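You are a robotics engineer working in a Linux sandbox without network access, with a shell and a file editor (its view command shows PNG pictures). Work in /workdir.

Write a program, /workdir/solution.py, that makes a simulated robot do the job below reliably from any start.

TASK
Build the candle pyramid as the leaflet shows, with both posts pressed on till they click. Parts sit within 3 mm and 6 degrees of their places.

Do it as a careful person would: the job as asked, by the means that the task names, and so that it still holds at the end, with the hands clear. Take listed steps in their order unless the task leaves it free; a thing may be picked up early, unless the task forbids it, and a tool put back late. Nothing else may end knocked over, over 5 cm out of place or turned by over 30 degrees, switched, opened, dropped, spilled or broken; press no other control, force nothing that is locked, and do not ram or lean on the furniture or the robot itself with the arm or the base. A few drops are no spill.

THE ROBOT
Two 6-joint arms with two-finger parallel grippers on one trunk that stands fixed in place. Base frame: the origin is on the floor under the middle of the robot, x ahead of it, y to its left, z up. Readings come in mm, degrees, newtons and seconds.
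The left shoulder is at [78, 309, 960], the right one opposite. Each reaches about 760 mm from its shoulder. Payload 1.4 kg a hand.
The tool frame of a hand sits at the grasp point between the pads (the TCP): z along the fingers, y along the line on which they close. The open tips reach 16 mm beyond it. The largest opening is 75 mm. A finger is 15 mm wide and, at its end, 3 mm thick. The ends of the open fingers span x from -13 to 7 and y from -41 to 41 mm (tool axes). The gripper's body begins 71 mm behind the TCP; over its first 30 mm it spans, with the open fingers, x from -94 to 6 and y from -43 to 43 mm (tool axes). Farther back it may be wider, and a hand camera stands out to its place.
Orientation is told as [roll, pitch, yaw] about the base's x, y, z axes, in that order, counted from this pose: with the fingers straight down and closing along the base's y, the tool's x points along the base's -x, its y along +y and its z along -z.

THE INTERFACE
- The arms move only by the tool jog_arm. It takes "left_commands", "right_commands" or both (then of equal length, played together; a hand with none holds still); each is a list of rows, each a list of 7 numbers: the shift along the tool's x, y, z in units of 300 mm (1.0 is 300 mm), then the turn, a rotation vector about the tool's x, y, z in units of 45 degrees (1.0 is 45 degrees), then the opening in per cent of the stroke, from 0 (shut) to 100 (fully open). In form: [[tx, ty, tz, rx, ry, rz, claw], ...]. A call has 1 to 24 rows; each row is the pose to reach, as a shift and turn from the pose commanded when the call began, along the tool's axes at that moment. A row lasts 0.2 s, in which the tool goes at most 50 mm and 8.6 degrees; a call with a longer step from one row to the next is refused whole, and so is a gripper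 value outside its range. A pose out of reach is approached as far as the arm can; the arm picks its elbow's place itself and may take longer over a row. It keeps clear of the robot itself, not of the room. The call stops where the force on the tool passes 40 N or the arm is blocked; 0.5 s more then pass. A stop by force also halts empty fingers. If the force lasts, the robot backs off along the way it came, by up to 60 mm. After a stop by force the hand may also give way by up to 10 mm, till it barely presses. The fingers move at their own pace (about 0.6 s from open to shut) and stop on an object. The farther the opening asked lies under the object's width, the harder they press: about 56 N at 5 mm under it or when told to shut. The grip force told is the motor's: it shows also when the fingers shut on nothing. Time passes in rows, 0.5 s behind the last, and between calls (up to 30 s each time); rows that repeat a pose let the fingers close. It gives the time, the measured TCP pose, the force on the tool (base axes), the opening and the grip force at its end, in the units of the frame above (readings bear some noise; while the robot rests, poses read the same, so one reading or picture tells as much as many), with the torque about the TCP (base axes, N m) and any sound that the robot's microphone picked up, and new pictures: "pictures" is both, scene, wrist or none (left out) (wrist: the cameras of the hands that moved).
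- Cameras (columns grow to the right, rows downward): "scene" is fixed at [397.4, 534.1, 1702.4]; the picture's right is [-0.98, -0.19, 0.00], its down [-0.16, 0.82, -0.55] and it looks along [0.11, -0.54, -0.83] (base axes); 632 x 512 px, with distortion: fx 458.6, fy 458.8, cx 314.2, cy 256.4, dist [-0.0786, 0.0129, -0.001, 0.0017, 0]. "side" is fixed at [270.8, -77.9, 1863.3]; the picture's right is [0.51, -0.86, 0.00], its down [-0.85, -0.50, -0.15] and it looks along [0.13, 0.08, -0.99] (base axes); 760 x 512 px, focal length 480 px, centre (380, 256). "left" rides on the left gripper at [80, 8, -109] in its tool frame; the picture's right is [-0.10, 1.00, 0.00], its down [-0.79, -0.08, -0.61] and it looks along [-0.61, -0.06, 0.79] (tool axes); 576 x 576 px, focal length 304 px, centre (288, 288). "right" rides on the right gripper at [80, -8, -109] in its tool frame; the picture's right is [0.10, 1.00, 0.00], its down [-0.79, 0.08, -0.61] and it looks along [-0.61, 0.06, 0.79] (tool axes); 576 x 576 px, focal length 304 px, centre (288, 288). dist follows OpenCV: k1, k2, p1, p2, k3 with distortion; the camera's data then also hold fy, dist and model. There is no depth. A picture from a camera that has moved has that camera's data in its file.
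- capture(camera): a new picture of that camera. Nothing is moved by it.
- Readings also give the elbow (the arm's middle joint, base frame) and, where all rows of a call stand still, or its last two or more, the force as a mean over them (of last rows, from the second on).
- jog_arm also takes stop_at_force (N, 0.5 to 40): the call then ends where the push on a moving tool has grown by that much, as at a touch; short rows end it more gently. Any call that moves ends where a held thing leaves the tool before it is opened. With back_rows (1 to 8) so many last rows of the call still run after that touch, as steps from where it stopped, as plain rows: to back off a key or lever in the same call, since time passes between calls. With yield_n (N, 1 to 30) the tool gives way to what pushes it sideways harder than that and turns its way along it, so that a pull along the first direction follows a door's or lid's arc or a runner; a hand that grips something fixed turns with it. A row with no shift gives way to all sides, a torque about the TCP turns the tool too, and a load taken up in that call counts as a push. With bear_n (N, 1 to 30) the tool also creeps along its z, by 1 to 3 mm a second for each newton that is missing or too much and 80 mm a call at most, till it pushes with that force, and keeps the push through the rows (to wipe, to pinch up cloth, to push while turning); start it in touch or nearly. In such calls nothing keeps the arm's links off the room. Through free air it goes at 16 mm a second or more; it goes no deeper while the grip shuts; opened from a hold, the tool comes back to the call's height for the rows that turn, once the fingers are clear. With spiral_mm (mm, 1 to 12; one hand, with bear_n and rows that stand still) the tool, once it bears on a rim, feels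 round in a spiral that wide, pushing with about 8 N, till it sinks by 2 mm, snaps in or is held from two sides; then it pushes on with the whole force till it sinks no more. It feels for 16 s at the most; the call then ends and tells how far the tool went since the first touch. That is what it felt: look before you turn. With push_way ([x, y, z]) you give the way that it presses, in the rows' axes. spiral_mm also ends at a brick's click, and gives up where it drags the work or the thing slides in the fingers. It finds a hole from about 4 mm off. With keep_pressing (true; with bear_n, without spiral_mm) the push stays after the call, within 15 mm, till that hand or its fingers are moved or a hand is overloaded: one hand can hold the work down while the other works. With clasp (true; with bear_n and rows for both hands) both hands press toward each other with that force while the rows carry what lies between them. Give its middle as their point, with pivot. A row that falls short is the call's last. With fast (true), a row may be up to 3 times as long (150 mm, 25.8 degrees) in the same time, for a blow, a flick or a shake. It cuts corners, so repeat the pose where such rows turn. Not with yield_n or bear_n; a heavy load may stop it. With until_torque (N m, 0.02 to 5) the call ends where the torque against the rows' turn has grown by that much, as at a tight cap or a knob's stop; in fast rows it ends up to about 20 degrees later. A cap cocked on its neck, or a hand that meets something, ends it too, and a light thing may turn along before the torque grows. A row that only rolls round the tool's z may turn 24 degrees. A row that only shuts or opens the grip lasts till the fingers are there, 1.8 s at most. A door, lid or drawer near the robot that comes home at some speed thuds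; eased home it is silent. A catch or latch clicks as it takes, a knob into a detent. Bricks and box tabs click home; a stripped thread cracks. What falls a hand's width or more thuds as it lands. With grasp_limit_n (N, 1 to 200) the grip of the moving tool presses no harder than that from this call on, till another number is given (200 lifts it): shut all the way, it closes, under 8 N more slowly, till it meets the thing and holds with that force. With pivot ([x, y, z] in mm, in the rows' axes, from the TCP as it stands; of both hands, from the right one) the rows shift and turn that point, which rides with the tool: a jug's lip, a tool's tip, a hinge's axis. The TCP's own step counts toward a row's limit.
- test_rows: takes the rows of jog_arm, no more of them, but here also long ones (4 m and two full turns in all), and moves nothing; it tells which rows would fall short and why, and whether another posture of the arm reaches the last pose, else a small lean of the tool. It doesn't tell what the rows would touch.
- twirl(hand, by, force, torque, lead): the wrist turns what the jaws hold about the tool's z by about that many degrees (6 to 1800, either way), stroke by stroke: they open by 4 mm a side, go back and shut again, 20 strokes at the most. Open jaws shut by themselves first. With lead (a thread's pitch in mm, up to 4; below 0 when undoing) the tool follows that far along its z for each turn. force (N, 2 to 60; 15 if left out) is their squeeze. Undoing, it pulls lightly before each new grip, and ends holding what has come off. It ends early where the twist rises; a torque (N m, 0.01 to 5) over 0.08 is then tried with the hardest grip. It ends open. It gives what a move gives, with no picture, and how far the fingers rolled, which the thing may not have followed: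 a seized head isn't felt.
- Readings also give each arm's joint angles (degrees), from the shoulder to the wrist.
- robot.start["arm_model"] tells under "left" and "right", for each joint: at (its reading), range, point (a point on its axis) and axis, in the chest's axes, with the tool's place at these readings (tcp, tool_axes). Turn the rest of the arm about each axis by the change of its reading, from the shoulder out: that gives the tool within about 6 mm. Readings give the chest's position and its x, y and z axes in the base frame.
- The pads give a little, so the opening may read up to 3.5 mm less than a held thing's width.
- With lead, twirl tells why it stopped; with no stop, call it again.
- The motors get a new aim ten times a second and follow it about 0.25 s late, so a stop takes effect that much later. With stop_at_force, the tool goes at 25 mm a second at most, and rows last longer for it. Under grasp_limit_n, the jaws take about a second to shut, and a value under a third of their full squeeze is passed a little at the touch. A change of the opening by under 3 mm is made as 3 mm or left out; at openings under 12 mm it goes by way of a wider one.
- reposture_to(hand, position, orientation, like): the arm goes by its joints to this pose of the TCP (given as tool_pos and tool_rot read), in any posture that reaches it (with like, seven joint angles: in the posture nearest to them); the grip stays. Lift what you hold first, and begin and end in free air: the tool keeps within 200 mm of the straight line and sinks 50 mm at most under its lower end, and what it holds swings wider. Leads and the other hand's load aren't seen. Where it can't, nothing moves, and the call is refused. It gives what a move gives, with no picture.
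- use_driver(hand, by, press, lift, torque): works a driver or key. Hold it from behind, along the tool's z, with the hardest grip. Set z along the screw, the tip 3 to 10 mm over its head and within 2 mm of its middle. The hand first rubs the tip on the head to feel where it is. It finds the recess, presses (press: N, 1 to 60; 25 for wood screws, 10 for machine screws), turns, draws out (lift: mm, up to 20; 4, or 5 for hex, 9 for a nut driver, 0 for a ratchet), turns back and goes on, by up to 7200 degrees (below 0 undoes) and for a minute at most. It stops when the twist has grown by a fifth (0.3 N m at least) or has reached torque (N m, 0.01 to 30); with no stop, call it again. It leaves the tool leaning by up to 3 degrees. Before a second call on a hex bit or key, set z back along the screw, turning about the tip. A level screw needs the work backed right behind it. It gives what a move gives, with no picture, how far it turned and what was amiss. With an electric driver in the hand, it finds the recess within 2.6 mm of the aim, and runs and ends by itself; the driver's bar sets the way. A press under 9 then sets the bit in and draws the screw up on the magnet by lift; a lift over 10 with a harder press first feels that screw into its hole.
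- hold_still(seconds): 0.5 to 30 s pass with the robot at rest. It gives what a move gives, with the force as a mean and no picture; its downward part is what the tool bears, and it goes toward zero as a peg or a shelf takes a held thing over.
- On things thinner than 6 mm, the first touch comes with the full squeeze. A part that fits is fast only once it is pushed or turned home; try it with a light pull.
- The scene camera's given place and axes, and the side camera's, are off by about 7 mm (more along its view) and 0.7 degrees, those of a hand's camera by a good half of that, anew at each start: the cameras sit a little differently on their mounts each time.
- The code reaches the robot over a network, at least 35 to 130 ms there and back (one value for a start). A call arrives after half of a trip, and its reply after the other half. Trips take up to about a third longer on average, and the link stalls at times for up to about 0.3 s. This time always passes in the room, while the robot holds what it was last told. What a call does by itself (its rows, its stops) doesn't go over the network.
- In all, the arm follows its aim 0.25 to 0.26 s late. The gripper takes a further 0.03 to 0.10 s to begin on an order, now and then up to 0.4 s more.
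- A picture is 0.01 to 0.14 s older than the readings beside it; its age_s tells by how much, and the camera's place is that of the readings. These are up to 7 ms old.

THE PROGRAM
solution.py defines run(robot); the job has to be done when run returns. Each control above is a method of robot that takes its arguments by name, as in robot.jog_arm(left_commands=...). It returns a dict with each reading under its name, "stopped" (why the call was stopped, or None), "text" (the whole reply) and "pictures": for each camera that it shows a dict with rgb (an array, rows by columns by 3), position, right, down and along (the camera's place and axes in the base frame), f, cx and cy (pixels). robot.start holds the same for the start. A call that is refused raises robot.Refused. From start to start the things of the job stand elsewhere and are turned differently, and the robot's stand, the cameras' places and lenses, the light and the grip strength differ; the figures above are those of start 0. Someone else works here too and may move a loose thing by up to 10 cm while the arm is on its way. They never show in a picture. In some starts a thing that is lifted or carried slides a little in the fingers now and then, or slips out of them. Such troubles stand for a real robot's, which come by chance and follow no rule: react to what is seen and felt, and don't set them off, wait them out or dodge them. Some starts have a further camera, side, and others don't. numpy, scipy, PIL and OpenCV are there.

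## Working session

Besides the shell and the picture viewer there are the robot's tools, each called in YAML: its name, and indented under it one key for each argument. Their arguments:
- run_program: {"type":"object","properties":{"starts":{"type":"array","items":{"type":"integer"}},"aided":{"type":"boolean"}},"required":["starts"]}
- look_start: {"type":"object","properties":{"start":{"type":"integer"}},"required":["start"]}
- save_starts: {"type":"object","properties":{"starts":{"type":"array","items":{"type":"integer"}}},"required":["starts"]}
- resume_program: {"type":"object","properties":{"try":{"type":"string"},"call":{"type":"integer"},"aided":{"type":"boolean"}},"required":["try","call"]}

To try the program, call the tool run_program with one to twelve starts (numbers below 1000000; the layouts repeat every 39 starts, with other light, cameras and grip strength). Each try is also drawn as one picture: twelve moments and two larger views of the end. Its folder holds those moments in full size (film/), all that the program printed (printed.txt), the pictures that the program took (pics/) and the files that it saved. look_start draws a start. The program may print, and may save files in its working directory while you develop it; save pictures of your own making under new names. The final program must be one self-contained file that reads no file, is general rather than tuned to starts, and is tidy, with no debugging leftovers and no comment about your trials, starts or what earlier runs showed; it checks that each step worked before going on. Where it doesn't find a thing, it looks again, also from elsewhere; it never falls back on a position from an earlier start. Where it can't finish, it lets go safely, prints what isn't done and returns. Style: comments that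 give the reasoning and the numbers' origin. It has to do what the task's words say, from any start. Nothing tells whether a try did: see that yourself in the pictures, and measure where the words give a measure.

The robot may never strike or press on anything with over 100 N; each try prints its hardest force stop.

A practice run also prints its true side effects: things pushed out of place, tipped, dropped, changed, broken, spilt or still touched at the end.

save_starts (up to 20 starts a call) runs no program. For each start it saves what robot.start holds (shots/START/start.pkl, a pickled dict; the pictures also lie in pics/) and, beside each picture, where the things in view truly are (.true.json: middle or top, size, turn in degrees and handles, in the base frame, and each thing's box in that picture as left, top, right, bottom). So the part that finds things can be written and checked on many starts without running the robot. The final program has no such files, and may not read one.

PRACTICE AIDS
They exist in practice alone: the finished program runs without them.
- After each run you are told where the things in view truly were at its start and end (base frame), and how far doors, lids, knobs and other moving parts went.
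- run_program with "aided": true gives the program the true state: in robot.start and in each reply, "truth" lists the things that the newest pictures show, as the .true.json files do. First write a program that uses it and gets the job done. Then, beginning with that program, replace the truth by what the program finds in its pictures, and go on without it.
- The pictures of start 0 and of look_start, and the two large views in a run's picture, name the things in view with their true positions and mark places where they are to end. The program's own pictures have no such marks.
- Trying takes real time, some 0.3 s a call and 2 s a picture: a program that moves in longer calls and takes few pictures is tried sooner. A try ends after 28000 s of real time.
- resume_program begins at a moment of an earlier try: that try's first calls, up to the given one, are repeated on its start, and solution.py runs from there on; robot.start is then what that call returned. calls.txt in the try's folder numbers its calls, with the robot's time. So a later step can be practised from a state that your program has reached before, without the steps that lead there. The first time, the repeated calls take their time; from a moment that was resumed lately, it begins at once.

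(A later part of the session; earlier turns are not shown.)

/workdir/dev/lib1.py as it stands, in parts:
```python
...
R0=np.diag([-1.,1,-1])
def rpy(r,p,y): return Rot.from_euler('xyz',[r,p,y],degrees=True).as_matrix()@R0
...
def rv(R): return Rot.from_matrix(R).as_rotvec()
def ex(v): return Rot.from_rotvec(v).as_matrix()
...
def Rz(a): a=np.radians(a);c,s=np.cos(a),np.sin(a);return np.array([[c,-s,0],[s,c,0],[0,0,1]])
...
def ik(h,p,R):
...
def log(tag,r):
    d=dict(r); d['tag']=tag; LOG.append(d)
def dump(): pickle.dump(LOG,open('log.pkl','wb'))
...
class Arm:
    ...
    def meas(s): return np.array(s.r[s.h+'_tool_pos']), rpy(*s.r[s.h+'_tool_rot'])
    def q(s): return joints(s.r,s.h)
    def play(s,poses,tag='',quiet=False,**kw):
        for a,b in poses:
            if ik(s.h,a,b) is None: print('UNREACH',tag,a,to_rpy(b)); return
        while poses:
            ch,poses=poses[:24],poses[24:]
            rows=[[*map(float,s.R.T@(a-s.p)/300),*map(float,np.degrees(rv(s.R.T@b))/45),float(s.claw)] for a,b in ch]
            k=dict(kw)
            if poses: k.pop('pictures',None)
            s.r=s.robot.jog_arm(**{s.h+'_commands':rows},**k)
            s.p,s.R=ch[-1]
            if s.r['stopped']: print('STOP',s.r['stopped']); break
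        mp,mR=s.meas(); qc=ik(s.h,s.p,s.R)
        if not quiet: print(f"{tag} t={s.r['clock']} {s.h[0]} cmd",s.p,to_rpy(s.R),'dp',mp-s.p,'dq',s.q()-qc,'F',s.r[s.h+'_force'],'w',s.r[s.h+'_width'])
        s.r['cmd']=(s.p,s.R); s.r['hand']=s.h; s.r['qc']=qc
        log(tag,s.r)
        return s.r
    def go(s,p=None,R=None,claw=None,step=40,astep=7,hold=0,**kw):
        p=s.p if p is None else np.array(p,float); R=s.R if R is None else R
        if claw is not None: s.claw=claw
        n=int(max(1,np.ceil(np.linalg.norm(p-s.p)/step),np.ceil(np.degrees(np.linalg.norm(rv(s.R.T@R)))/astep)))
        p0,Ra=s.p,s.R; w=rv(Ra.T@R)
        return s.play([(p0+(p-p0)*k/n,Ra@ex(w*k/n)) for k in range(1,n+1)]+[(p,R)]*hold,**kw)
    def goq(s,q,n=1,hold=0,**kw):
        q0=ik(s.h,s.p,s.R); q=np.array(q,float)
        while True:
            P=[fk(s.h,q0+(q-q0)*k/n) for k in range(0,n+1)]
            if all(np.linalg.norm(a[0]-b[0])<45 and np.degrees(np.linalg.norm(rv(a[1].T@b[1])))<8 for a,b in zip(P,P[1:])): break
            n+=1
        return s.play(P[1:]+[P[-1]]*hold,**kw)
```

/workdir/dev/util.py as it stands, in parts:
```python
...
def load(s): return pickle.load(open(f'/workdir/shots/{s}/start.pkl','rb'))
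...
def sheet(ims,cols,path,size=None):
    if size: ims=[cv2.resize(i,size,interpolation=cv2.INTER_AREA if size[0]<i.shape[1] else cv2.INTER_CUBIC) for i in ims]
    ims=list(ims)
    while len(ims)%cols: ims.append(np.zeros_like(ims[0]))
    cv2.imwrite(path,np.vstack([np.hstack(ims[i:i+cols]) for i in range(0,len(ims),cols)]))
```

View /workdir/v/a.png

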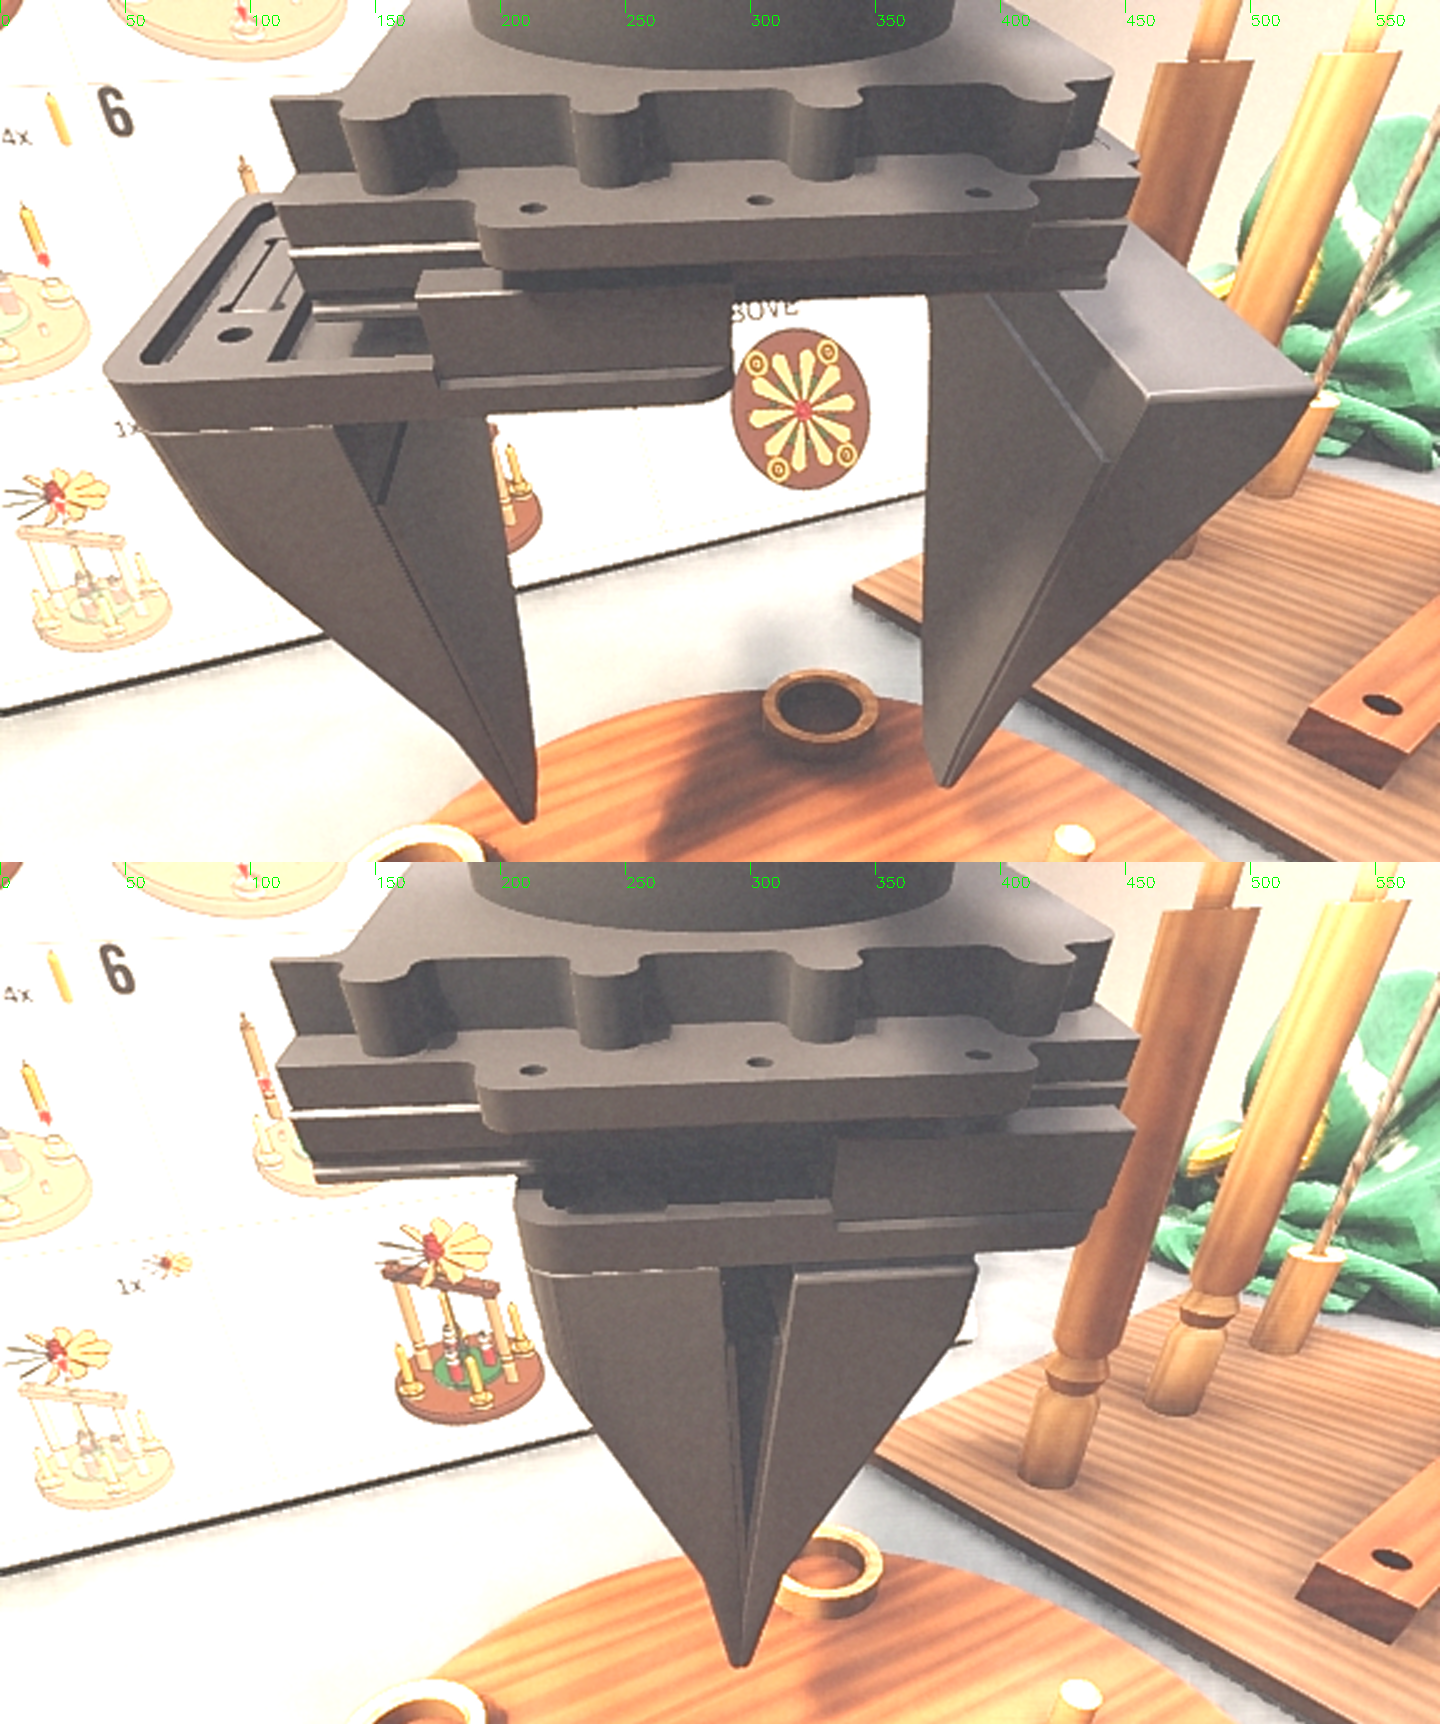

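```bash
cd /workdir; python3 - <<'E'
s=open('dev/lib1.py').read()
s=s.replace("            if s.r['stopped']: print","            if 'out of reach' in s.r['text']:\n                print('CLIP',tag,[l for l in s.r['text'].split(chr(10)) if 'out of reach' in l]); s.p,s.R=s.meas(); break\n            if s.r['stopped']: print")
s=s.replace("'dq',s.q()-qc,","'dq',None if qc is None else s.q()-qc,")
open('dev/lib1.py','w').write(s)
E
cat dev/lib1.py > solution.py; cat >> solution.py <<'E'
def run(robot):
    L,R=Arm(robot,'left'),Arm(robot,'right')
    log('start',robot.start)
    W=dict(pictures='wrist',hold=4)
    def g(A,p,r,tag,**k): A.go(p,rpy(*r),tag=tag,**{**W,**k})
    R.go([330,-250,1000],rpy(0,-40,0))
    L.go([330,100,930],rpy(0,0,0))
    for c in (0,20,40,70,100): g(R,[330,-250,1000],(0,-40,0),f'open{c}',claw=c)
    g(R,[320,-60,1020],(0,-70,85),'see left')
    g(R,[330,-20,980],(0,-70,85),'see left')
    g(R,[330,-60,1120],(0,-70,85),'see left')
    R.go([330,-250,1000],rpy(0,-20,20))
    L.go([300,400,1000],rpy(0,-20,0))
    B=np.array([460,-40,756.])
    for A,s in ((R,1),(L,-1)):
        for d,r in [((-40,-30,200),(0,-15,35)),((0,0,120),(0,-20,35)),((0,0,70),(0,-20,35)),((50,-30,80),(0,-30,35)),((-40,50,80),(0,-20,35)),((-60,-40,80),(0,-5,35)),((-20,0,100),(0,-10,80)),((-10,30,100),(0,-25,70)),((-10,-20,100),(0,-25,0)),((-30,-30,100),(15,-20,-20)),((0,0,200),(0,-30,35))]:
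            g(A,B+np.array(d)*[1,s,1],np.array(r)*[s,1,s],'base')
        g(A,B+[0,0,90],(0,-25,35*s),'base')
        q0=ik(A.h,A.p,A.R)
        if s==1:
          for j in (0,4,3,1):
            for k in (1,2,3,2,1,0,-1,0):
                dq=np.zeros(6);dq[j]=k*(.5 if j<3 else 1)
                A.goq(q0+dq,tag=f'j{j} {k}',hold=2,pictures='wrist',quiet=True)
        A.go([330,-200*s,980],rpy(0,-20,0))
        A.go([300,-400*s,1000],rpy(0,-20,0))
    L.go([300,200,900],rpy(0,0,0))
    g(L,[295,143,800],(0,0,0),'cup54')
    g(L,[280,120,800],(0,-10,-70),'cup54')
    L.go([300,200,900],rpy(0,0,0))
    g(L,[340,255,810],(0,-10,0),'cup')
    g(L,[360,255,830],(0,-45,0),'candle')
    L.go([400,250,900],rpy(0,-20,0))
    g(L,[540,248,870],(0,-25,0),'fan')
    g(L,[560,248,850],(0,-25,-30),'fan')
    g(L,[500,248,880],(0,-45,0),'fan')
    L.go([500,100,900],rpy(0,-25,-40))
    g(L,[535,60,815],(0,-25,-60),'cup115')
    g(L,[520,30,810],(0,-35,-90),'cup115')
    L.go([400,200,950],rpy(0,-25,0))
    L.go([300,400,1000],rpy(0,-20,0))
    R.go([380,-200,900],rpy(0,-10,30))
    g(R,[400,-135,810],(0,-10,30),'singer90')
    g(R,[380,-125,815],(0,-10,100),'singer90')
    R.go([300,-300,1000],rpy(0,-20,0))
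    dump()
E
```

```text
(no output)
```

run_program:
  starts: [6]
  aided: true

```text
start 6: the program ran to its end; ended at 175 s after 91 calls; force stops 0; side effects: none; picture: runs/007_start6/film.png
truly, at the start (base frame, mm): pyramid base middle [460.0, -40.0, 761.0], turned -90.0 degrees; brass candle cup middle [322.0, 357.0, 753.0], turned -27.0 degrees; pyramid candle middle [395.0, 315.0, 786.0], turned -90.0 degrees; brass candle cup middle [325.0, 255.0, 762.0], turned -90.0 degrees; pyramid candle middle [395.0, 255.0, 786.0], turned -90.0 degrees; brass candle cup middle [523.0, 72.0, 755.0], turned 18.0 degrees; pyramid candle middle [395.0, 195.0, 786.0], turned -90.0 degrees; brass candle cup middle [275.0, 143.0, 756.0], turned 109.0 degrees; pyramid candle middle [395.0, 135.0, 786.0], turned -90.0 degrees; turntable middle [319.0, -269.0, 769.0], turned 14.0 degrees; carol singer middle [370.0, -411.0, 775.0], turned 154.0 degrees; carol singer middle [382.0, -145.0, 749.0], turned -165.0 degrees; carol singer middle [307.0, -360.0, 775.0], turned 36.0 degrees; cross bar middle [485.0, -285.0, 758.0], turned -92.0 degrees; spindle middle [550.0, -386.0, 839.0], turned -90.0 degrees; fan wheel middle [540.0, 248.0, 768.0], turned 180.0 degrees
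truly, at the end (base frame, mm): pyramid base middle [460.0, -40.0, 761.0], turned -90.0 degrees; brass candle cup middle [322.0, 357.0, 753.0], turned -27.0 degrees; pyramid candle middle [395.0, 315.0, 786.0], turned -90.0 degrees; brass candle cup middle [325.0, 255.0, 762.0], turned -90.0 degrees; pyramid candle middle [395.0, 255.0, 786.0], turned -90.0 degrees; brass candle cup middle [523.0, 72.0, 755.0], turned 18.0 degrees; pyramid candle middle [395.0, 195.0, 786.0], turned -90.0 degrees; brass candle cup middle [275.0, 143.0, 756.0], turned 109.0 degrees; pyramid candle middle [395.0, 135.0, 786.0], turned -90.0 degrees; turntable middle [319.0, -269.0, 769.0], turned 14.0 degrees; carol singer middle [370.0, -411.0, 775.0], turned 154.0 degrees; carol singer middle [382.0, -145.0, 749.0], turned -165.0 degrees; carol singer middle [307.0, -360.0, 775.0], turned 36.0 degrees; cross bar middle [485.0, -285.0, 758.0], turned -92.0 degrees; spindle middle [550.0, -386.0, 839.0], turned -90.0 degrees; fan wheel middle [540.0, 248.0, 768.0], turned 180.0 degrees
 dp [-8.7  6.8 -1. ] dq [-0.4 -1.1  1.6  0.4  0.  -2.4] F [-5.0, 1.6, -2.8] w 75.0
cup54 t=132.6 l cmd [295. 143. 800.] [0. 0. 0.] dp [ 3.4 -1.2  5.7] dq [-0.2 -0.7 -0.7  0.7 -0.2 -0.5] F [-0.3, 0.8, 2.2] w 75.0
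cup54 t=136.2 l cmd [280. 120. 800.] [  0. -10. -70.] dp [ 1.   3.7 -3.5] dq [-0.4  1.2 -0.6  0.5  0.6  0.6] F [4.6, -2.9, -1.2] w 75.0
 t=139.2 l cmd [300. 200. 900.] [-0.  0. -0.] dp [-4.2 -1.  -8.1] dq [ 0.5  0.8  1.1 -1.1 -0.4 -1.3] F [-1.2, -1.1, -3.7] w 75.0
cup t=141.1 l cmd [340. 255. 810.] [  0. -10.   0.] dp [ 2.5 -3.5  6.5] dq [ 0.2 -0.7 -0.8  1.2 -0.5  0.5] F [-1.0, -1.3, 2.2] w 75.0
candle t=143.8 l cmd [360. 255. 830.] [  0. -45.   0.] dp [ 0.3  0.4 -2.6] dq [-0.6  0.8 -0.9  1.3 -0.9  0.5] F [6.6, 0.5, -1.6] w 75.0
 t=145.2 l cmd [400. 250. 900.] [  0. -20.   0.] dp [15.3 -2.9  4. ] dq [ 0.4 -1.1  1.4 -5.3  0.8  0.5] F [-3.7, -0.5, -0.4] w 75.0
fan t=147.4 l cmd [540. 248. 870.] [  0. -25.   0.] dp [-1.8 -1.   2.6] dq [ 0.2 -0.7  0.5 -0.   0.4  0.5] F [-9.0, 1.3, 0.0] w 75.0
fan t=149.8 l cmd [560. 248. 850.] [  0. -25. -30.] dp [ 0.4 -0.5  4.9] dq [ 0.2 -1.   0.6 -0.6  0.4  0.5] F [-10.6, 0.6, -1.8] w 75.0
fan t=152.4 l cmd [500. 248. 880.] [  0. -45.   0.] dp [-0.2  1.4 -6.8] dq [-0.5  1.4 -1.1  1.3 -0.9 -0.5] F [6.5, -0.1, -0.5] w 75.0
 t=154.4 l cmd [500. 100. 900.] [  0. -25. -40.] dp [ 8.2 -0.2  8.1] dq [-0.1 -1.5  1.5 -3.2  0.9  1.6] F [-7.5, 2.7, -0.6] w 75.0
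cup115 t=156.4 l cmd [535.  60. 815.] [  0. -25. -60.] dp [-2.4  5.6  4.9] dq [-0.2 -1.4  1.4  0.2  0.8  0.8] F [-10.5, 3.7, 0.8] w 75.0
cup115 t=158.8 l cmd [520.  30. 810.] [ -0. -35. -90.] dp [0.9 1.6 6.1] dq [-0.  -1.5  1.4 -1.   0.7  0.9] F [-11.4, 4.0, -0.1] w 75.0
 t=162.1 l cmd [400. 200. 950.] [  0. -25.  -0.] dp [ 6.8 -4.7 -0.8] dq [ 0.1  0.7 -0.2 -1.8 -1.2 -1.8] F [5.3, -2.1, 1.3] w 75.0
 t=163.9 l cmd [ 300.  400. 1000.] [  0. -20.   0.] dp [ 1.8  0.3 -9.9] dq [ 0.6  0.6  1.7 -2.2  1.6  3.1] F [-0.1, 0.4, -3.7] w 75.0
 t=165.9 r cmd [ 380. -200.  900.] [  0. -10.  30.] dp [-6.7 -0.9  1.9] dq [-0.1 -0.9  0.8  0.7 -0.5 -0.1] F [-6.6, -3.0, -1.4] w 75.0
singer90 t=167.9 r cmd [ 400. -135.  810.] [  0. -10.  30.] dp [-5.3 -3.3  2.9] dq [-0.2 -1.   0.9  0.7 -0.5 -0.5] F [-4.5, -3.6, 0.7] w 75.0
singer90 t=171.5 r cmd [ 380. -125.  815.] [  0. -10. 100.] dp [ 5.1 -2.9 -5.7] dq [-0.5  1.4 -0.6 -0.7  0.7  0.4] F [7.1, 2.5, -1.3] w 75.0
 t=175.1 r cmd [ 300. -300. 1000.] [  0. -20.   0.] dp [ 1.5  5.5 -8.6] dq [ 1.1  0.5  1.5 -1.6 -0.5 -1.2] F [-0.5, 0.9, -3.5] w 75.0
```

```bash
cd /workdir; grep -E "CLIP|UNRE|STOP" runs/007*/printed.txt; cd dev; python3 - <<'E'
from util import *
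L=pickle.load(open('../runs/007_start6/log.pkl','rb'))
P=[(i,r['tag'],r['pictures'][r['hand']]['rgb']) for i,r in enumerate(L) if i and r.get('pictures')]
print(' '.join(f'{a}:{b}' for a,b,c in P))
f=lambda im:np.ascontiguousarray(im[::-1,::-1,::-1])
g=lambda im:(255*np.clip(im/160.,0,1)**.7).astype(np.uint8)
sheet([g(f(p[2])) for p in P if p[1]=='see left']+[f(p[2]) for p in P if p[1] in('fan',)],3,'../v/a.png',(660,660))
E
```

```text
3:open0 4:open20 5:open40 6:open70 7:open100 8:see left 9:see left 10:see left 13:base 14:base 15:base 16:base 17:base 18:base 19:base 20:base 21:base 22:base 23:base 24:base 25:j0 1 26:j0 2 27:j0 3 28:j0 2 29:j0 1 30:j0 0 31:j0 -1 32:j0 0 33:j4 1 34:j4 2 35:j4 3 36:j4 2 37:j4 1 38:j4 0 39:j4 -1 40:j4 0 41:j3 1 42:j3 2 43:j3 3 44:j3 2 45:j3 1 46:j3 0 47:j3 -1 48:j3 0 49:j1 1 50:j1 2 51:j1 3 52:j1 2 53:j1 1 54:j1 0 55:j1 -1 56:j1 0 59:base 60:base 61:base 62:base 63:base 64:base 65:base 66:base 67:base 68:base 69:base 70:base 74:cup54 75:cup54 77:cup 78:candle 80:fan 81:fan 82:fan 84:cup115 85:cup115 89:singer90 90:singer90
```

View /workdir/v/a.png

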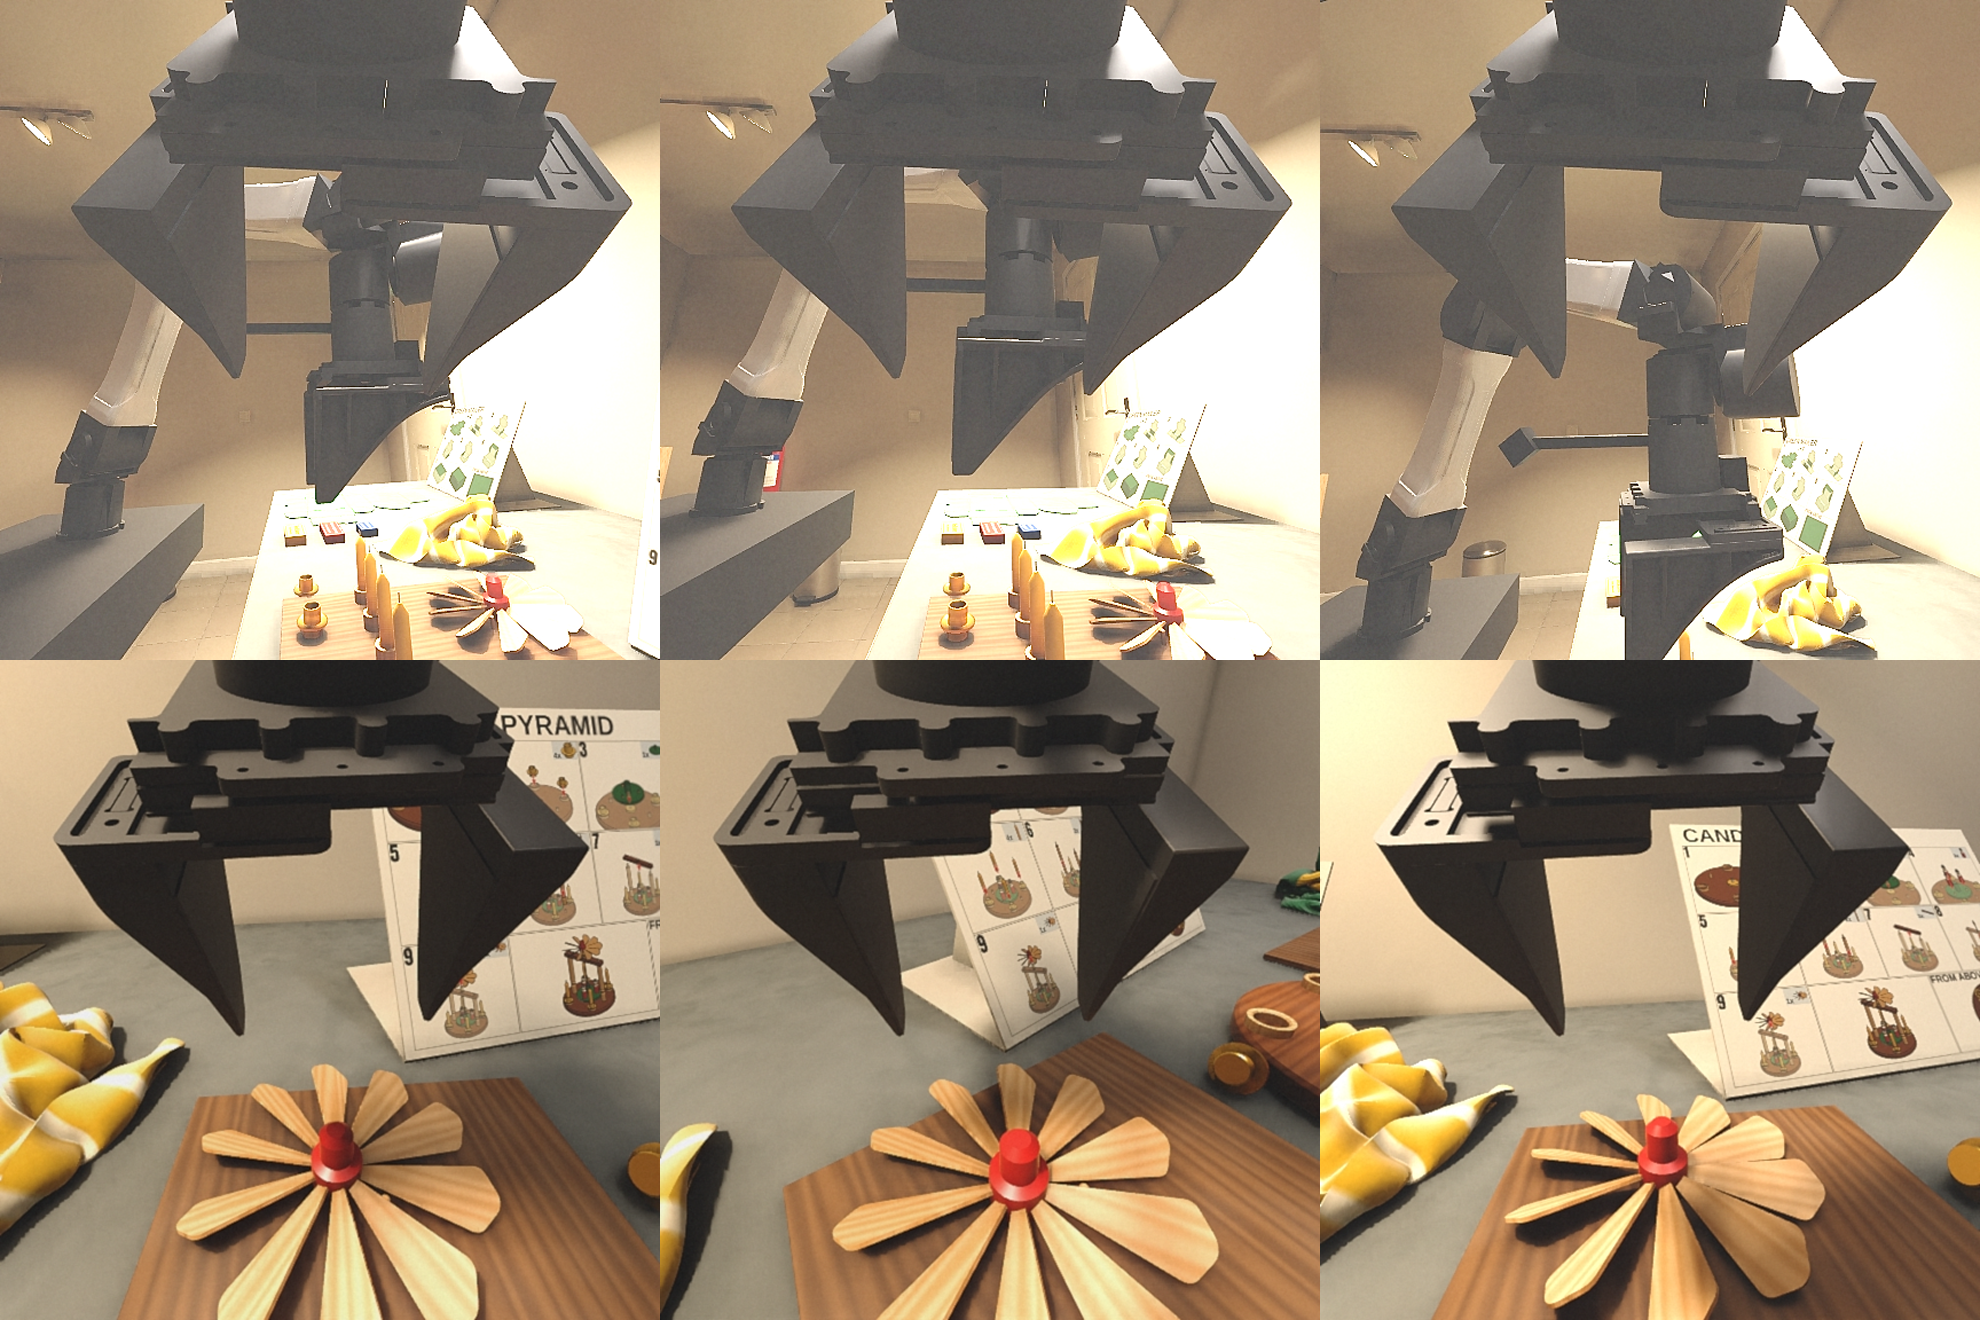

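```bash
cd /workdir/dev; cat > fitdev.py <<'E'
"""Dev tool: fit lathe models (with free dimensions) and camera poses to picture edges."""
from util import *
from lib1 import *
from scipy.optimize import least_squares
class Cam:
    def __init__(s,p,hand=None,width=75):
        s.rgb=p['rgb'];s.t=np.array(p['position'],float)
        U,_,V=np.linalg.svd(np.array([p['right'],p['down'],p['along']]).T);s.R=U@V
        s.f=p['f'];s.c=np.array([p['cx'],p['cy']])-.5;s.R0,s.t0=s.R.copy(),s.t.copy()
        s.img=cv2.GaussianBlur(np.sqrt(s.rgb.astype(np.float32)+4),(0,0),.6)
        s.mask=np.zeros(s.rgb.shape[:2],np.uint8)
        if hand:
            d=(cv2.GaussianBlur(s.rgb,(0,0),1).max(2)<62).astype(np.uint8);d[:235]=0
            d=cv2.morphologyEx(d,cv2.MORPH_OPEN,np.ones((3,3)));d[420:,50:530]=1
            n,l=cv2.connectedComponents(d);s.mask=cv2.dilate((l==l[500,288]).astype(np.uint8),np.ones((9,9)))
    def proj(s,P,d=None):
        R,t=(s.R,s.t) if d is None else (ex(d[3:]/200)@s.R,s.t+d[:3])
        Q=(P-t)@R;return Q[...,:2]/np.maximum(Q[...,2:],1)*s.f+s.c
    def move(s,d): s.R,s.t=ex(d[3:]/200)@s.R,s.t+d[:3]
    def ray(s,uv):
        d=s.R@np.r_[(np.array(uv)-s.c)/s.f,1];return s.t,d/np.linalg.norm(d)
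    def onz(s,uv,z): o,d=s.ray(uv);return o+d*(z-o[2])/d[2]
def hidden(P,C,bodies,eps=.35):
    out=np.zeros(len(P),bool)
    for prof,rims,p,R in bodies:
        A=(P-p)@R;D=(C-p)@R-A;D=D/np.linalg.norm(D,axis=1)[:,None];D[:,2]+=1e-9
        for (r0,z0),(r1,z1) in zip(prof,prof[1:]):
            if z1-z0<1e-3: continue
            k=(r1-r0)/(z1-z0);sa,sb=(z0+.1-A[:,2])/D[:,2],(z1-.1-A[:,2])/D[:,2]
            lo,hi=np.maximum(np.minimum(sa,sb),.3),np.minimum(np.maximum(sa,sb),400)
            m=r0-eps+k*(A[:,2]-z0);n=k*D[:,2]
            a=D[:,0]**2+D[:,1]**2-n*n;b=A[:,0]*D[:,0]+A[:,1]*D[:,1]-m*n;c=A[:,0]**2+A[:,1]**2-m*m
            sm=np.clip(-b/(a+1e-12),lo,np.maximum(lo,hi));f=lambda s:a*s*s+2*b*s+c
            out|=(hi>lo)&(np.minimum(f(sm),np.minimum(f(lo),f(hi)))<0)
    return out
def samples(cam,bodies,gap=3):
    """rows: body, vertex a, vertex b, frac, azimuth, kind"""
    S=[]
    for bi,(prof,rims,p,R) in enumerate(bodies):
        C=(cam.t-p)@R;V=np.array(list(prof)+list(rims),float);sc=cam.f/np.linalg.norm(C-[0,0,V[:,1].mean()])
        for i,(r,z) in enumerate(V):
            n=int(np.clip(2*np.pi*r*sc/gap,8,200));ph=np.arange(n)*2*np.pi/n
            if i<len(prof):
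                pr=V[i-1] if i else [0,z];nx=V[i+1] if i+1<len(prof) else [0,z]
                rad=C[0]*np.cos(ph)+C[1]*np.sin(ph)-r
                u=np.array([r-pr[0],z-pr[1]]);v=np.array([nx[0]-r,nx[1]-z])
                fa=rad*u[1]-(C[2]-z)*u[0]>0;fb=rad*v[1]-(C[2]-z)*v[0]>0
                ang=np.degrees(np.arctan2(u[0]*v[1]-u[1]*v[0],u@v))
                ph=ph[((fa^fb)&(ang>0))|(fa&fb&(abs(ang)>25))]
            S+=[(bi,i,i,0,a,0) for a in ph]
        for i in range(len(prof)-1):
            (r0,z0),(r1,z1)=prof[i],prof[i+1]
            if z1-z0<1e-3: continue
            k=(r1-r0)/(z1-z0);c=(r0+k*(C[2]-z0))/np.hypot(C[0],C[1])
            if abs(c)>=1: continue
            n=int((z1-z0)*sc/gap+.5)
            for sg in(1,-1): S+=[(bi,i,i+1,(j+.5)/n,np.arctan2(C[1],C[0])+sg*np.arccos(c),1) for j in range(n)]
    S=np.array(S);P=points(S,bodies);S2=S.copy();S2[:,4]+=.01*(S[:,5]==0);S2[:,3]+=.01*(S[:,5]==1)
    uv=cam.proj(P);T=cam.proj(points(S2,bodies))-uv;N=T[:,::-1]*[1,-1]/(np.linalg.norm(T,axis=1)[:,None]+1e-12)
    ok=(uv>4).all(1)&(uv<571).all(1)&((P-cam.t)@cam.R[:,2]>10)
    ok[ok]&=cam.mask[uv[ok,1].astype(int),uv[ok,0].astype(int)]==0
    ok[ok]&=~hidden(P[ok],cam.t,bodies)
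    return S[ok],uv[ok],N[ok]
def points(S,bodies):
    P=np.zeros((len(S),3))
    for bi,(prof,rims,p,R) in enumerate(bodies):
        m=S[:,0]==bi;s=S[m];V=np.array(list(prof)+list(rims),float)
        rz=V[s[:,1].astype(int)]*(1-s[:,3:4])+V[s[:,2].astype(int)]*s[:,3:4]
        P[m]=np.c_[rz[:,0]*np.cos(s[:,4]),rz[:,0]*np.sin(s[:,4]),rz[:,1]]@R.T+p
    return P
def search(cam,uv,N,sig):
    k=int(np.ceil(2.5*sig+1.5))*2;d=np.arange(-k,k+1)*.5;T=N[:,::-1]*[1,-1]
    I=0
    for o in(-1,0,1):
        X=(uv[:,None]+N[:,None]*d[None,:,None]+o*T[:,None]).astype(np.float32)
        I=I+cv2.remap(cam.img,X[...,0],X[...,1],cv2.INTER_CUBIC,borderMode=cv2.BORDER_REPLICATE)/3
    G=np.linalg.norm(I[:,2:]-I[:,:-2],axis=2);d=d[1:-1]
    a,b,c=G[:,:-2],G[:,1:-1],G[:,2:];pk=(b>=a)&(b>c)
    off=d[1:-1]+.25*(a-c)/np.minimum(a-2*b+c,-1e-6)*pk
    sc=pk*b*np.exp(-off**2/(2*sig**2));j=sc.argmax(1);i=np.arange(len(j))
    g=b[i,j]*(sc[i,j]>0);return off[i,j],g**2/(g**2+.6**2)
def fit(cams,build,x,free,sigs,camfree=True,camprior=None,hold=.05):
    """build(x,k)-> bodies seen by camera k. free: names in x"""
    x=dict(x)
    for sig in sigs:
        rows=[];rhs=[];nf=len(free);n=nf+6*len(cams)*camfree;stat=[]
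        for k,c in enumerate(cams):
            B=build(x,k);S,uv,N=samples(c,B);off,w=search(c,uv,N,sig);P=points(S,B)
            J=np.zeros((len(S),n))
            for i,f in enumerate(free):
                y=dict(x);y[f]+=.01;J[:,i]=((c.proj(points(S,build(y,k)))-uv)*N).sum(1)/.01
            if camfree:
                for i in range(6): J[:,nf+6*k+i]=((c.proj(P,np.eye(6)[i]*.01)-uv)*N).sum(1)/.01
            rows.append((J,off,w));stat.append(round(float(np.median(abs(off[w>.5]))),2))
        J,off,w=[np.concatenate(a) for a in zip(*rows)];d=np.zeros(n)
        for it in range(6):
            ww=w/(1+((off-J@d)/max(.35,sig*.3))**2)
            H=J.T@(J*ww[:,None])+np.eye(n)*hold;d=np.linalg.solve(H,J.T@(ww*off))
        for i,f in enumerate(free): x[f]+=d[i]
        if camfree:
            for k,c in enumerate(cams): c.move(d[nf+6*k:nf+6*k+6])
    return x,stat
def draw(cam,B,size=500,pad=12,box=None):
    S,uv,N=samples(cam,B,gap=2)
    lo,hi=(uv.min(0)-pad,uv.max(0)+pad) if box is None else box;w=(hi-lo).max();lo=(lo+hi)/2-w/2;k=size/w
    im=cv2.warpAffine(cam.rgb[...,::-1],np.array([[k,0,-k*lo[0]],[0,k,-k*lo[1]]]),(size,size),flags=cv2.INTER_CUBIC)
    for p in (uv-lo)*k: cv2.circle(im,(int(p[0]*8),int(p[1]*8)),6,(255,255,0),-1,cv2.LINE_AA,3)
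    return np.ascontiguousarray(im[::-1,::-1])
def logcam(r): return Cam(r['pictures'][r['hand']],r['hand'])
def flip(uv): return 575-np.array(uv,float)
E
cat > t1.py <<'E'
from fitdev import *
np.set_printoptions(precision=2)
L=pickle.load(open('../runs/006_start13/log.pkl','rb'))
cams=[logcam(L[i]) for i in (3,4,5,7,9,10)]
clk=[{'r1':(213,417),'r2':(330,353),'r3':(474,520),'hub':(326,463),'p1':(230,525),'p2':(402,405)},
{'r1':(181,385),'r2':(327,316),'r3':(511,509),'hub':(320,439),'p1':(189,514),'p2':(413,371)},
{'r1':(164,354),'r2':(328,281),'hub':(322,409),'p1':(165,493),'p2':(429,337)},
{'r1':(112,383),'r2':(307,300),'hub':(345,399),'p1':(125,547),'p2':(431,311)},
{'r1':(265,293),'hub':(408,318),'p1':(280,331),'p2':(502,282),'r4':(440,455)},
{'r1':(355,231),'r2':(504,222),'hub':(483,272),'p1':(358,270),'r4':(444,374)}]
def pts(x):
    a,b,c,zr,zh,zp=x
    return {'r1':(a,b,zr),'r2':(a,-b,zr),'r3':(-a,-b,zr),'r4':(-a,b,zr),'hub':(0,0,zh),'p1':(0,c,zp),'p2':(0,-c,zp)}
Rb=Rz(-2);pb=np.array([374,-43,740.])
def res(v):
    P=pts(v[:6]);o=[]
    for k,c in enumerate(cams):
        d=v[6+6*k:12+6*k]
        for n,uv in clk[k].items(): o+=list(c.proj(Rb@P[n]+pb,d)-flip(uv))
        o+=list(d*.05)
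    return o
r=least_squares(res,np.r_[72,52,72,24,24,28,np.zeros(36)],loss='soft_l1');print(r.x[:6],np.abs(r.fun).max())
for k,c in enumerate(cams): c.move(r.x[6+6*k:12+6*k])
a,b,c_,zr,zh,zp=r.x[:6]
x=dict(a=a,b=b,c=c_,zt=zr-7,zr=zr,ro=15,ri=11,rc=12,zh=zh,rh=17,rp=4,zp=zp,pin=3,zpin=42,R=108,ch=3)
I=np.eye(3)
def build(x,k):
    B=[([(x['R']-2,0),(x['R'],2),(x['R'],x['zt']-x['ch']),(x['R']-x['ch'],x['zt'])],[],pb,Rb)]
    for s,t in((1,1),(1,-1),(-1,1),(-1,-1)): B.append(([(x['ro'],x['zt']),(x['ro'],x['zr'])],[(x['ri'],x['zr']-1)],pb+Rb@[s*x['a'],t*x['b'],0],Rb))
    for s in(1,-1): B.append(([(x['rp'],x['zt']),(x['rp'],x['zp']-1.2),(x['rp']-1.2,x['zp'])],[],pb+Rb@[0,s*x['c'],0],Rb))
    B.append(([(x['rh'],x['zt']),(x['rh'],x['zh']),(x['pin'],x['zh']),(x['pin'],x['zpin']-2),(1,x['zpin'])],[],pb,Rb))
    return B
x,st=fit(cams,build,x,[k for k in x if k not in('rc','zt','ch')],[6,6,4,4,3,3,2,2,1.5,1.5,1,1,1])
k=108/x['R'];print({a:round(v,2) for a,v in x.items()},k,st)
sheet([draw(c,build(x,0),660) for c in cams],3,'../v/a.png')
pickle.dump((x,cams),open('base13.pkl','wb'))
E
python3 t1.py
```

```text
[71.22 55.95 70.31 35.42 33.22 41.52] 1.7306819861615281
{'a': np.float64(77.4), 'b': np.float64(60.8), 'c': np.float64(77.4), 'zt': np.float64(28.42), 'zr': np.float64(37.27), 'ro': np.float64(17.17), 'ri': np.float64(11.0), 'rc': 12, 'zh': np.float64(34.42), 'rh': np.float64(17.36), 'rp': np.float64(4.39), 'zp': np.float64(43.47), 'pin': np.float64(3.21), 'zpin': np.float64(47.8), 'R': np.float64(119.01), 'ch': 3} 0.907499661851843 [0.17, 0.17, 0.16, 0.17, 0.14, 0.17]
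```

View /workdir/v/a.png

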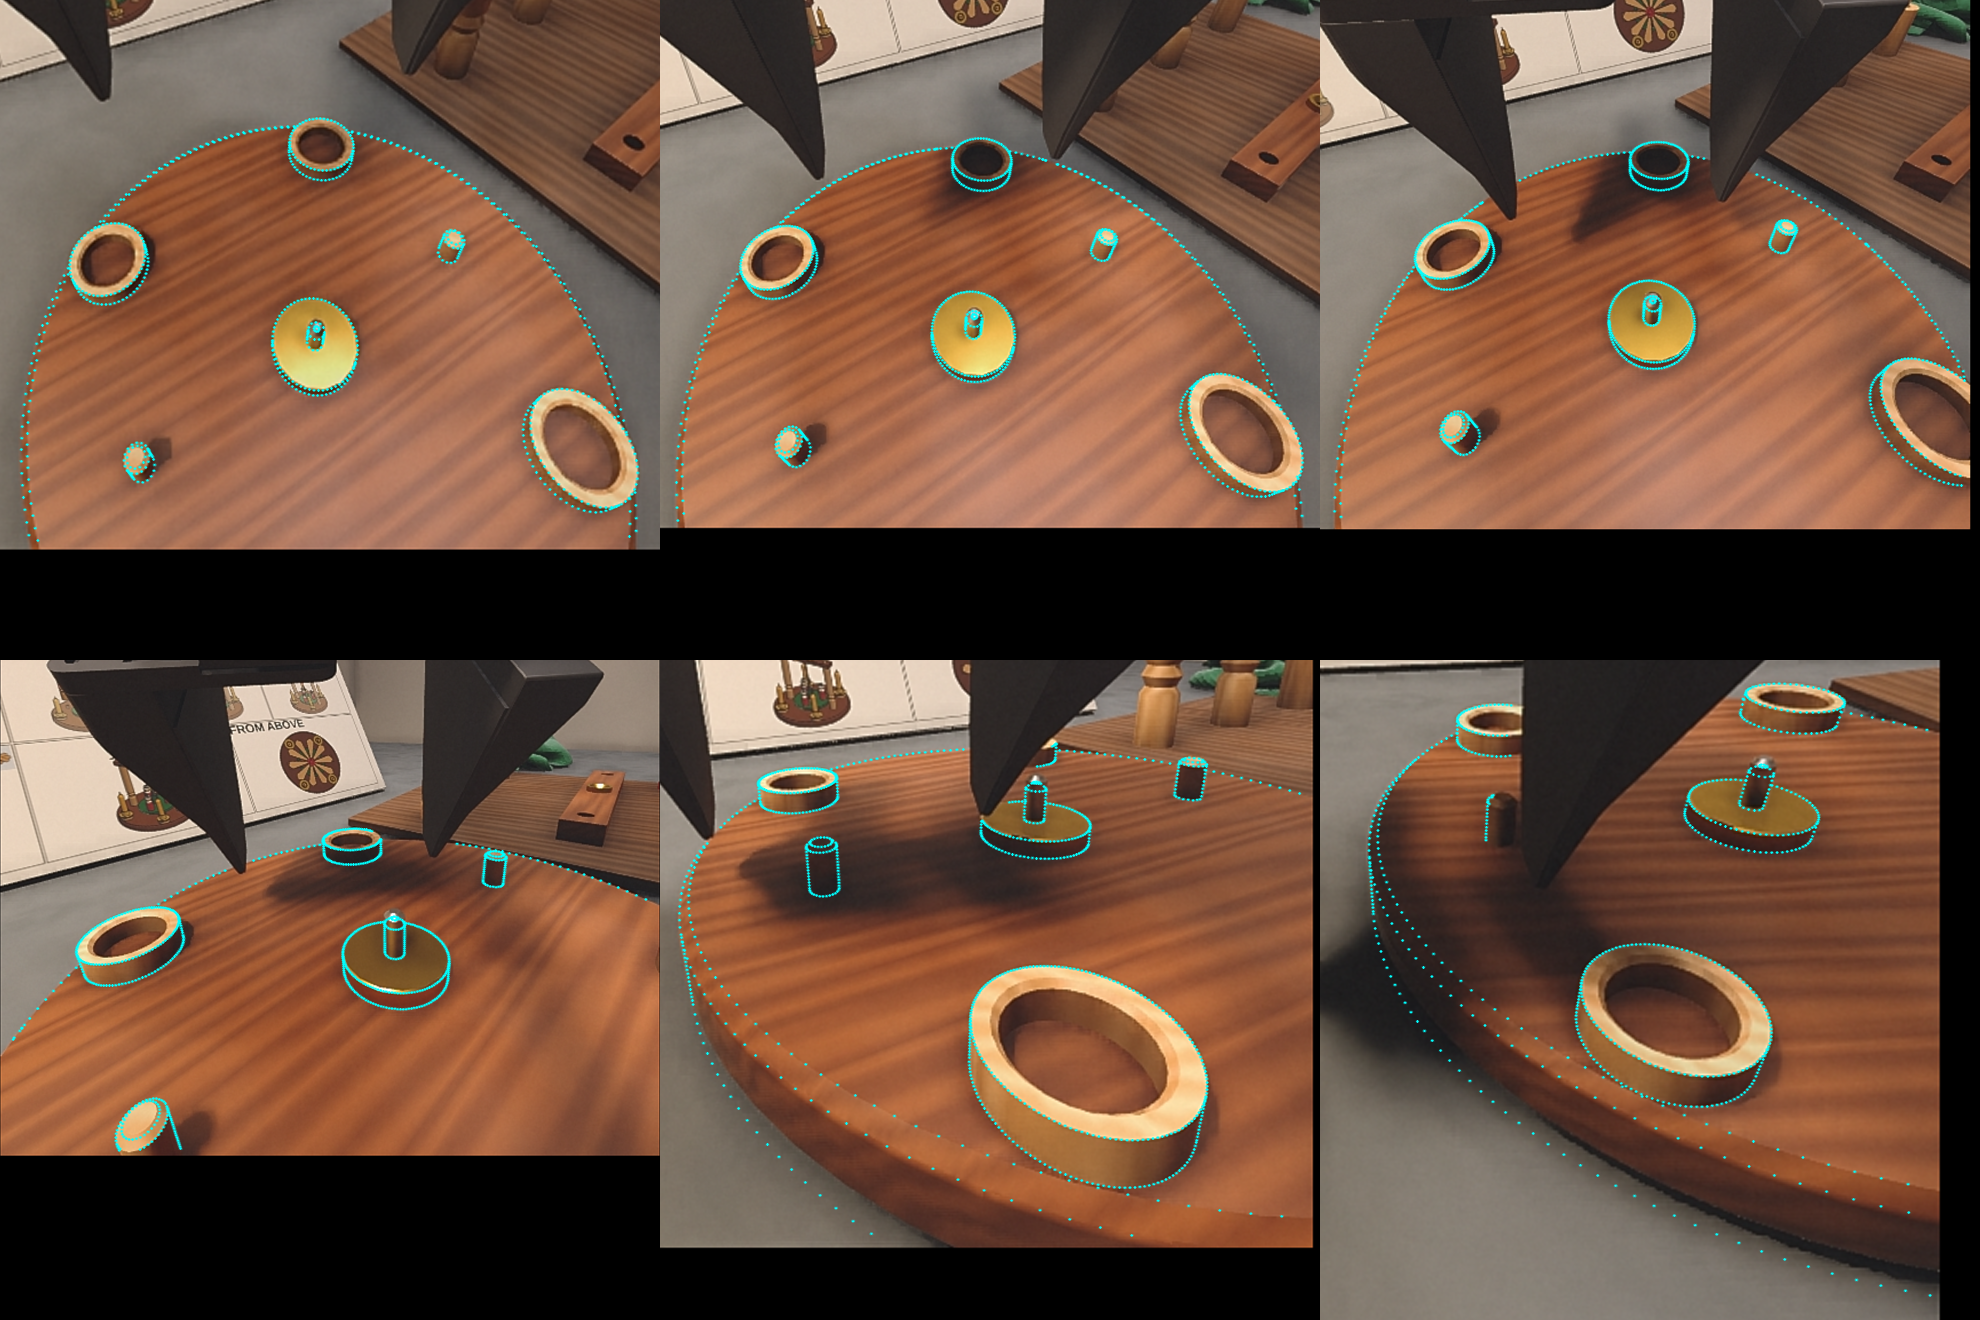

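```bash
cd /workdir/dev; cat > t2.py <<'E'
from fitdev import *
np.set_printoptions(precision=2)
x,cams=pickle.load(open('base13.pkl','rb'))
Rb=Rz(-2);pb=np.array([374,-43,740.])
k=108/x['R'];z0=x['zt']
for c in cams: c.t=pb+[0,0,20]+(c.t-pb-[0,0,z0])*k
x=dict(a=70.2,b=55.2,c=70.2,zt=20,zr=28,ro=15.6,ri=11,rc=12.3,zc=26.7,zh=25.4,rh=15.8,rp=4,zp=33.7,pin=2.9,zpin=40,pc=2,R=108,cr=4,cz=3,z0=0,pch=1.2)
def build(x,k,pb=pb,Rb=Rb):
    B=[([(x['R'],x['z0']),(x['R'],x['zt']-x['cz']),(x['R']-x['cr'],x['zt'])],[],pb,Rb)]
    for s,t in((1,1),(1,-1),(-1,1),(-1,-1)): B.append(([(x['ro'],x['zt']),(x['ro'],x['zr'])],[(x['rc'],x['zr'])],pb+Rb@[s*x['a'],t*x['b'],0],Rb))
    for s in(1,-1): B.append(([(x['rp'],x['zt']),(x['rp'],x['zp']-x['pch']),(x['rp']-x['pch'],x['zp'])],[],pb+Rb@[0,s*x['c'],0],Rb))
    B.append(([(x['rh'],x['zt']),(x['rh'],x['zh']),(x['pin'],x['zh']),(x['pin'],x['zpin']-x['pc']),(1,x['zpin'])],[],pb,Rb))
    return B
if __name__=='__main__':
  x,st=fit(cams,build,x,[k for k in x if k not in('R','zt','ri','zc')],[4,3,3,2,2,1.5,1.5,1,1,1])
  print({a:round(float(v),2) for a,v in x.items()},st)
  for c in cams: print(c.t-c.t0,np.degrees(rv(c.R@c.R0.T)))
  sheet([draw(c,build(x,0),660) for c in cams[3:]],3,'../v/a.png')
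  pickle.dump((x,cams),open('base13b.pkl','wb'))
E
python3 t2.py
```

```text
{'a': 70.1, 'b': 55.07, 'c': 70.1, 'zt': 20.0, 'zr': 27.95, 'ro': 15.56, 'ri': 11.0, 'rc': 11.33, 'zc': 26.7, 'zh': 25.42, 'rh': 15.73, 'rp': 3.99, 'zp': 34.0, 'pin': 2.91, 'zpin': 39.36, 'pc': 0.95, 'R': 108.0, 'cr': 2.87, 'cz': 3.35, 'z0': 1.42, 'pch': 1.5} [0.18, 0.2, 0.2, 0.2, 0.17, 0.21]
[-0.91 -2.66 -8.98] [ 0.86 -1.35  3.13]
[-0.71 -1.72 -9.63] [ 0.88 -1.41  3.15]
[-0.67 -1.67 -9.56] [ 0.9  -1.45  3.15]
[-0.78 -0.48 -8.59] [ 0.27 -0.32  3.38]
[-0.52 -2.49 -8.22] [-0.23 -0.88  2.71]
[ -0.45  -2.   -10.01] [ 0.58 -1.76  2.69]
```

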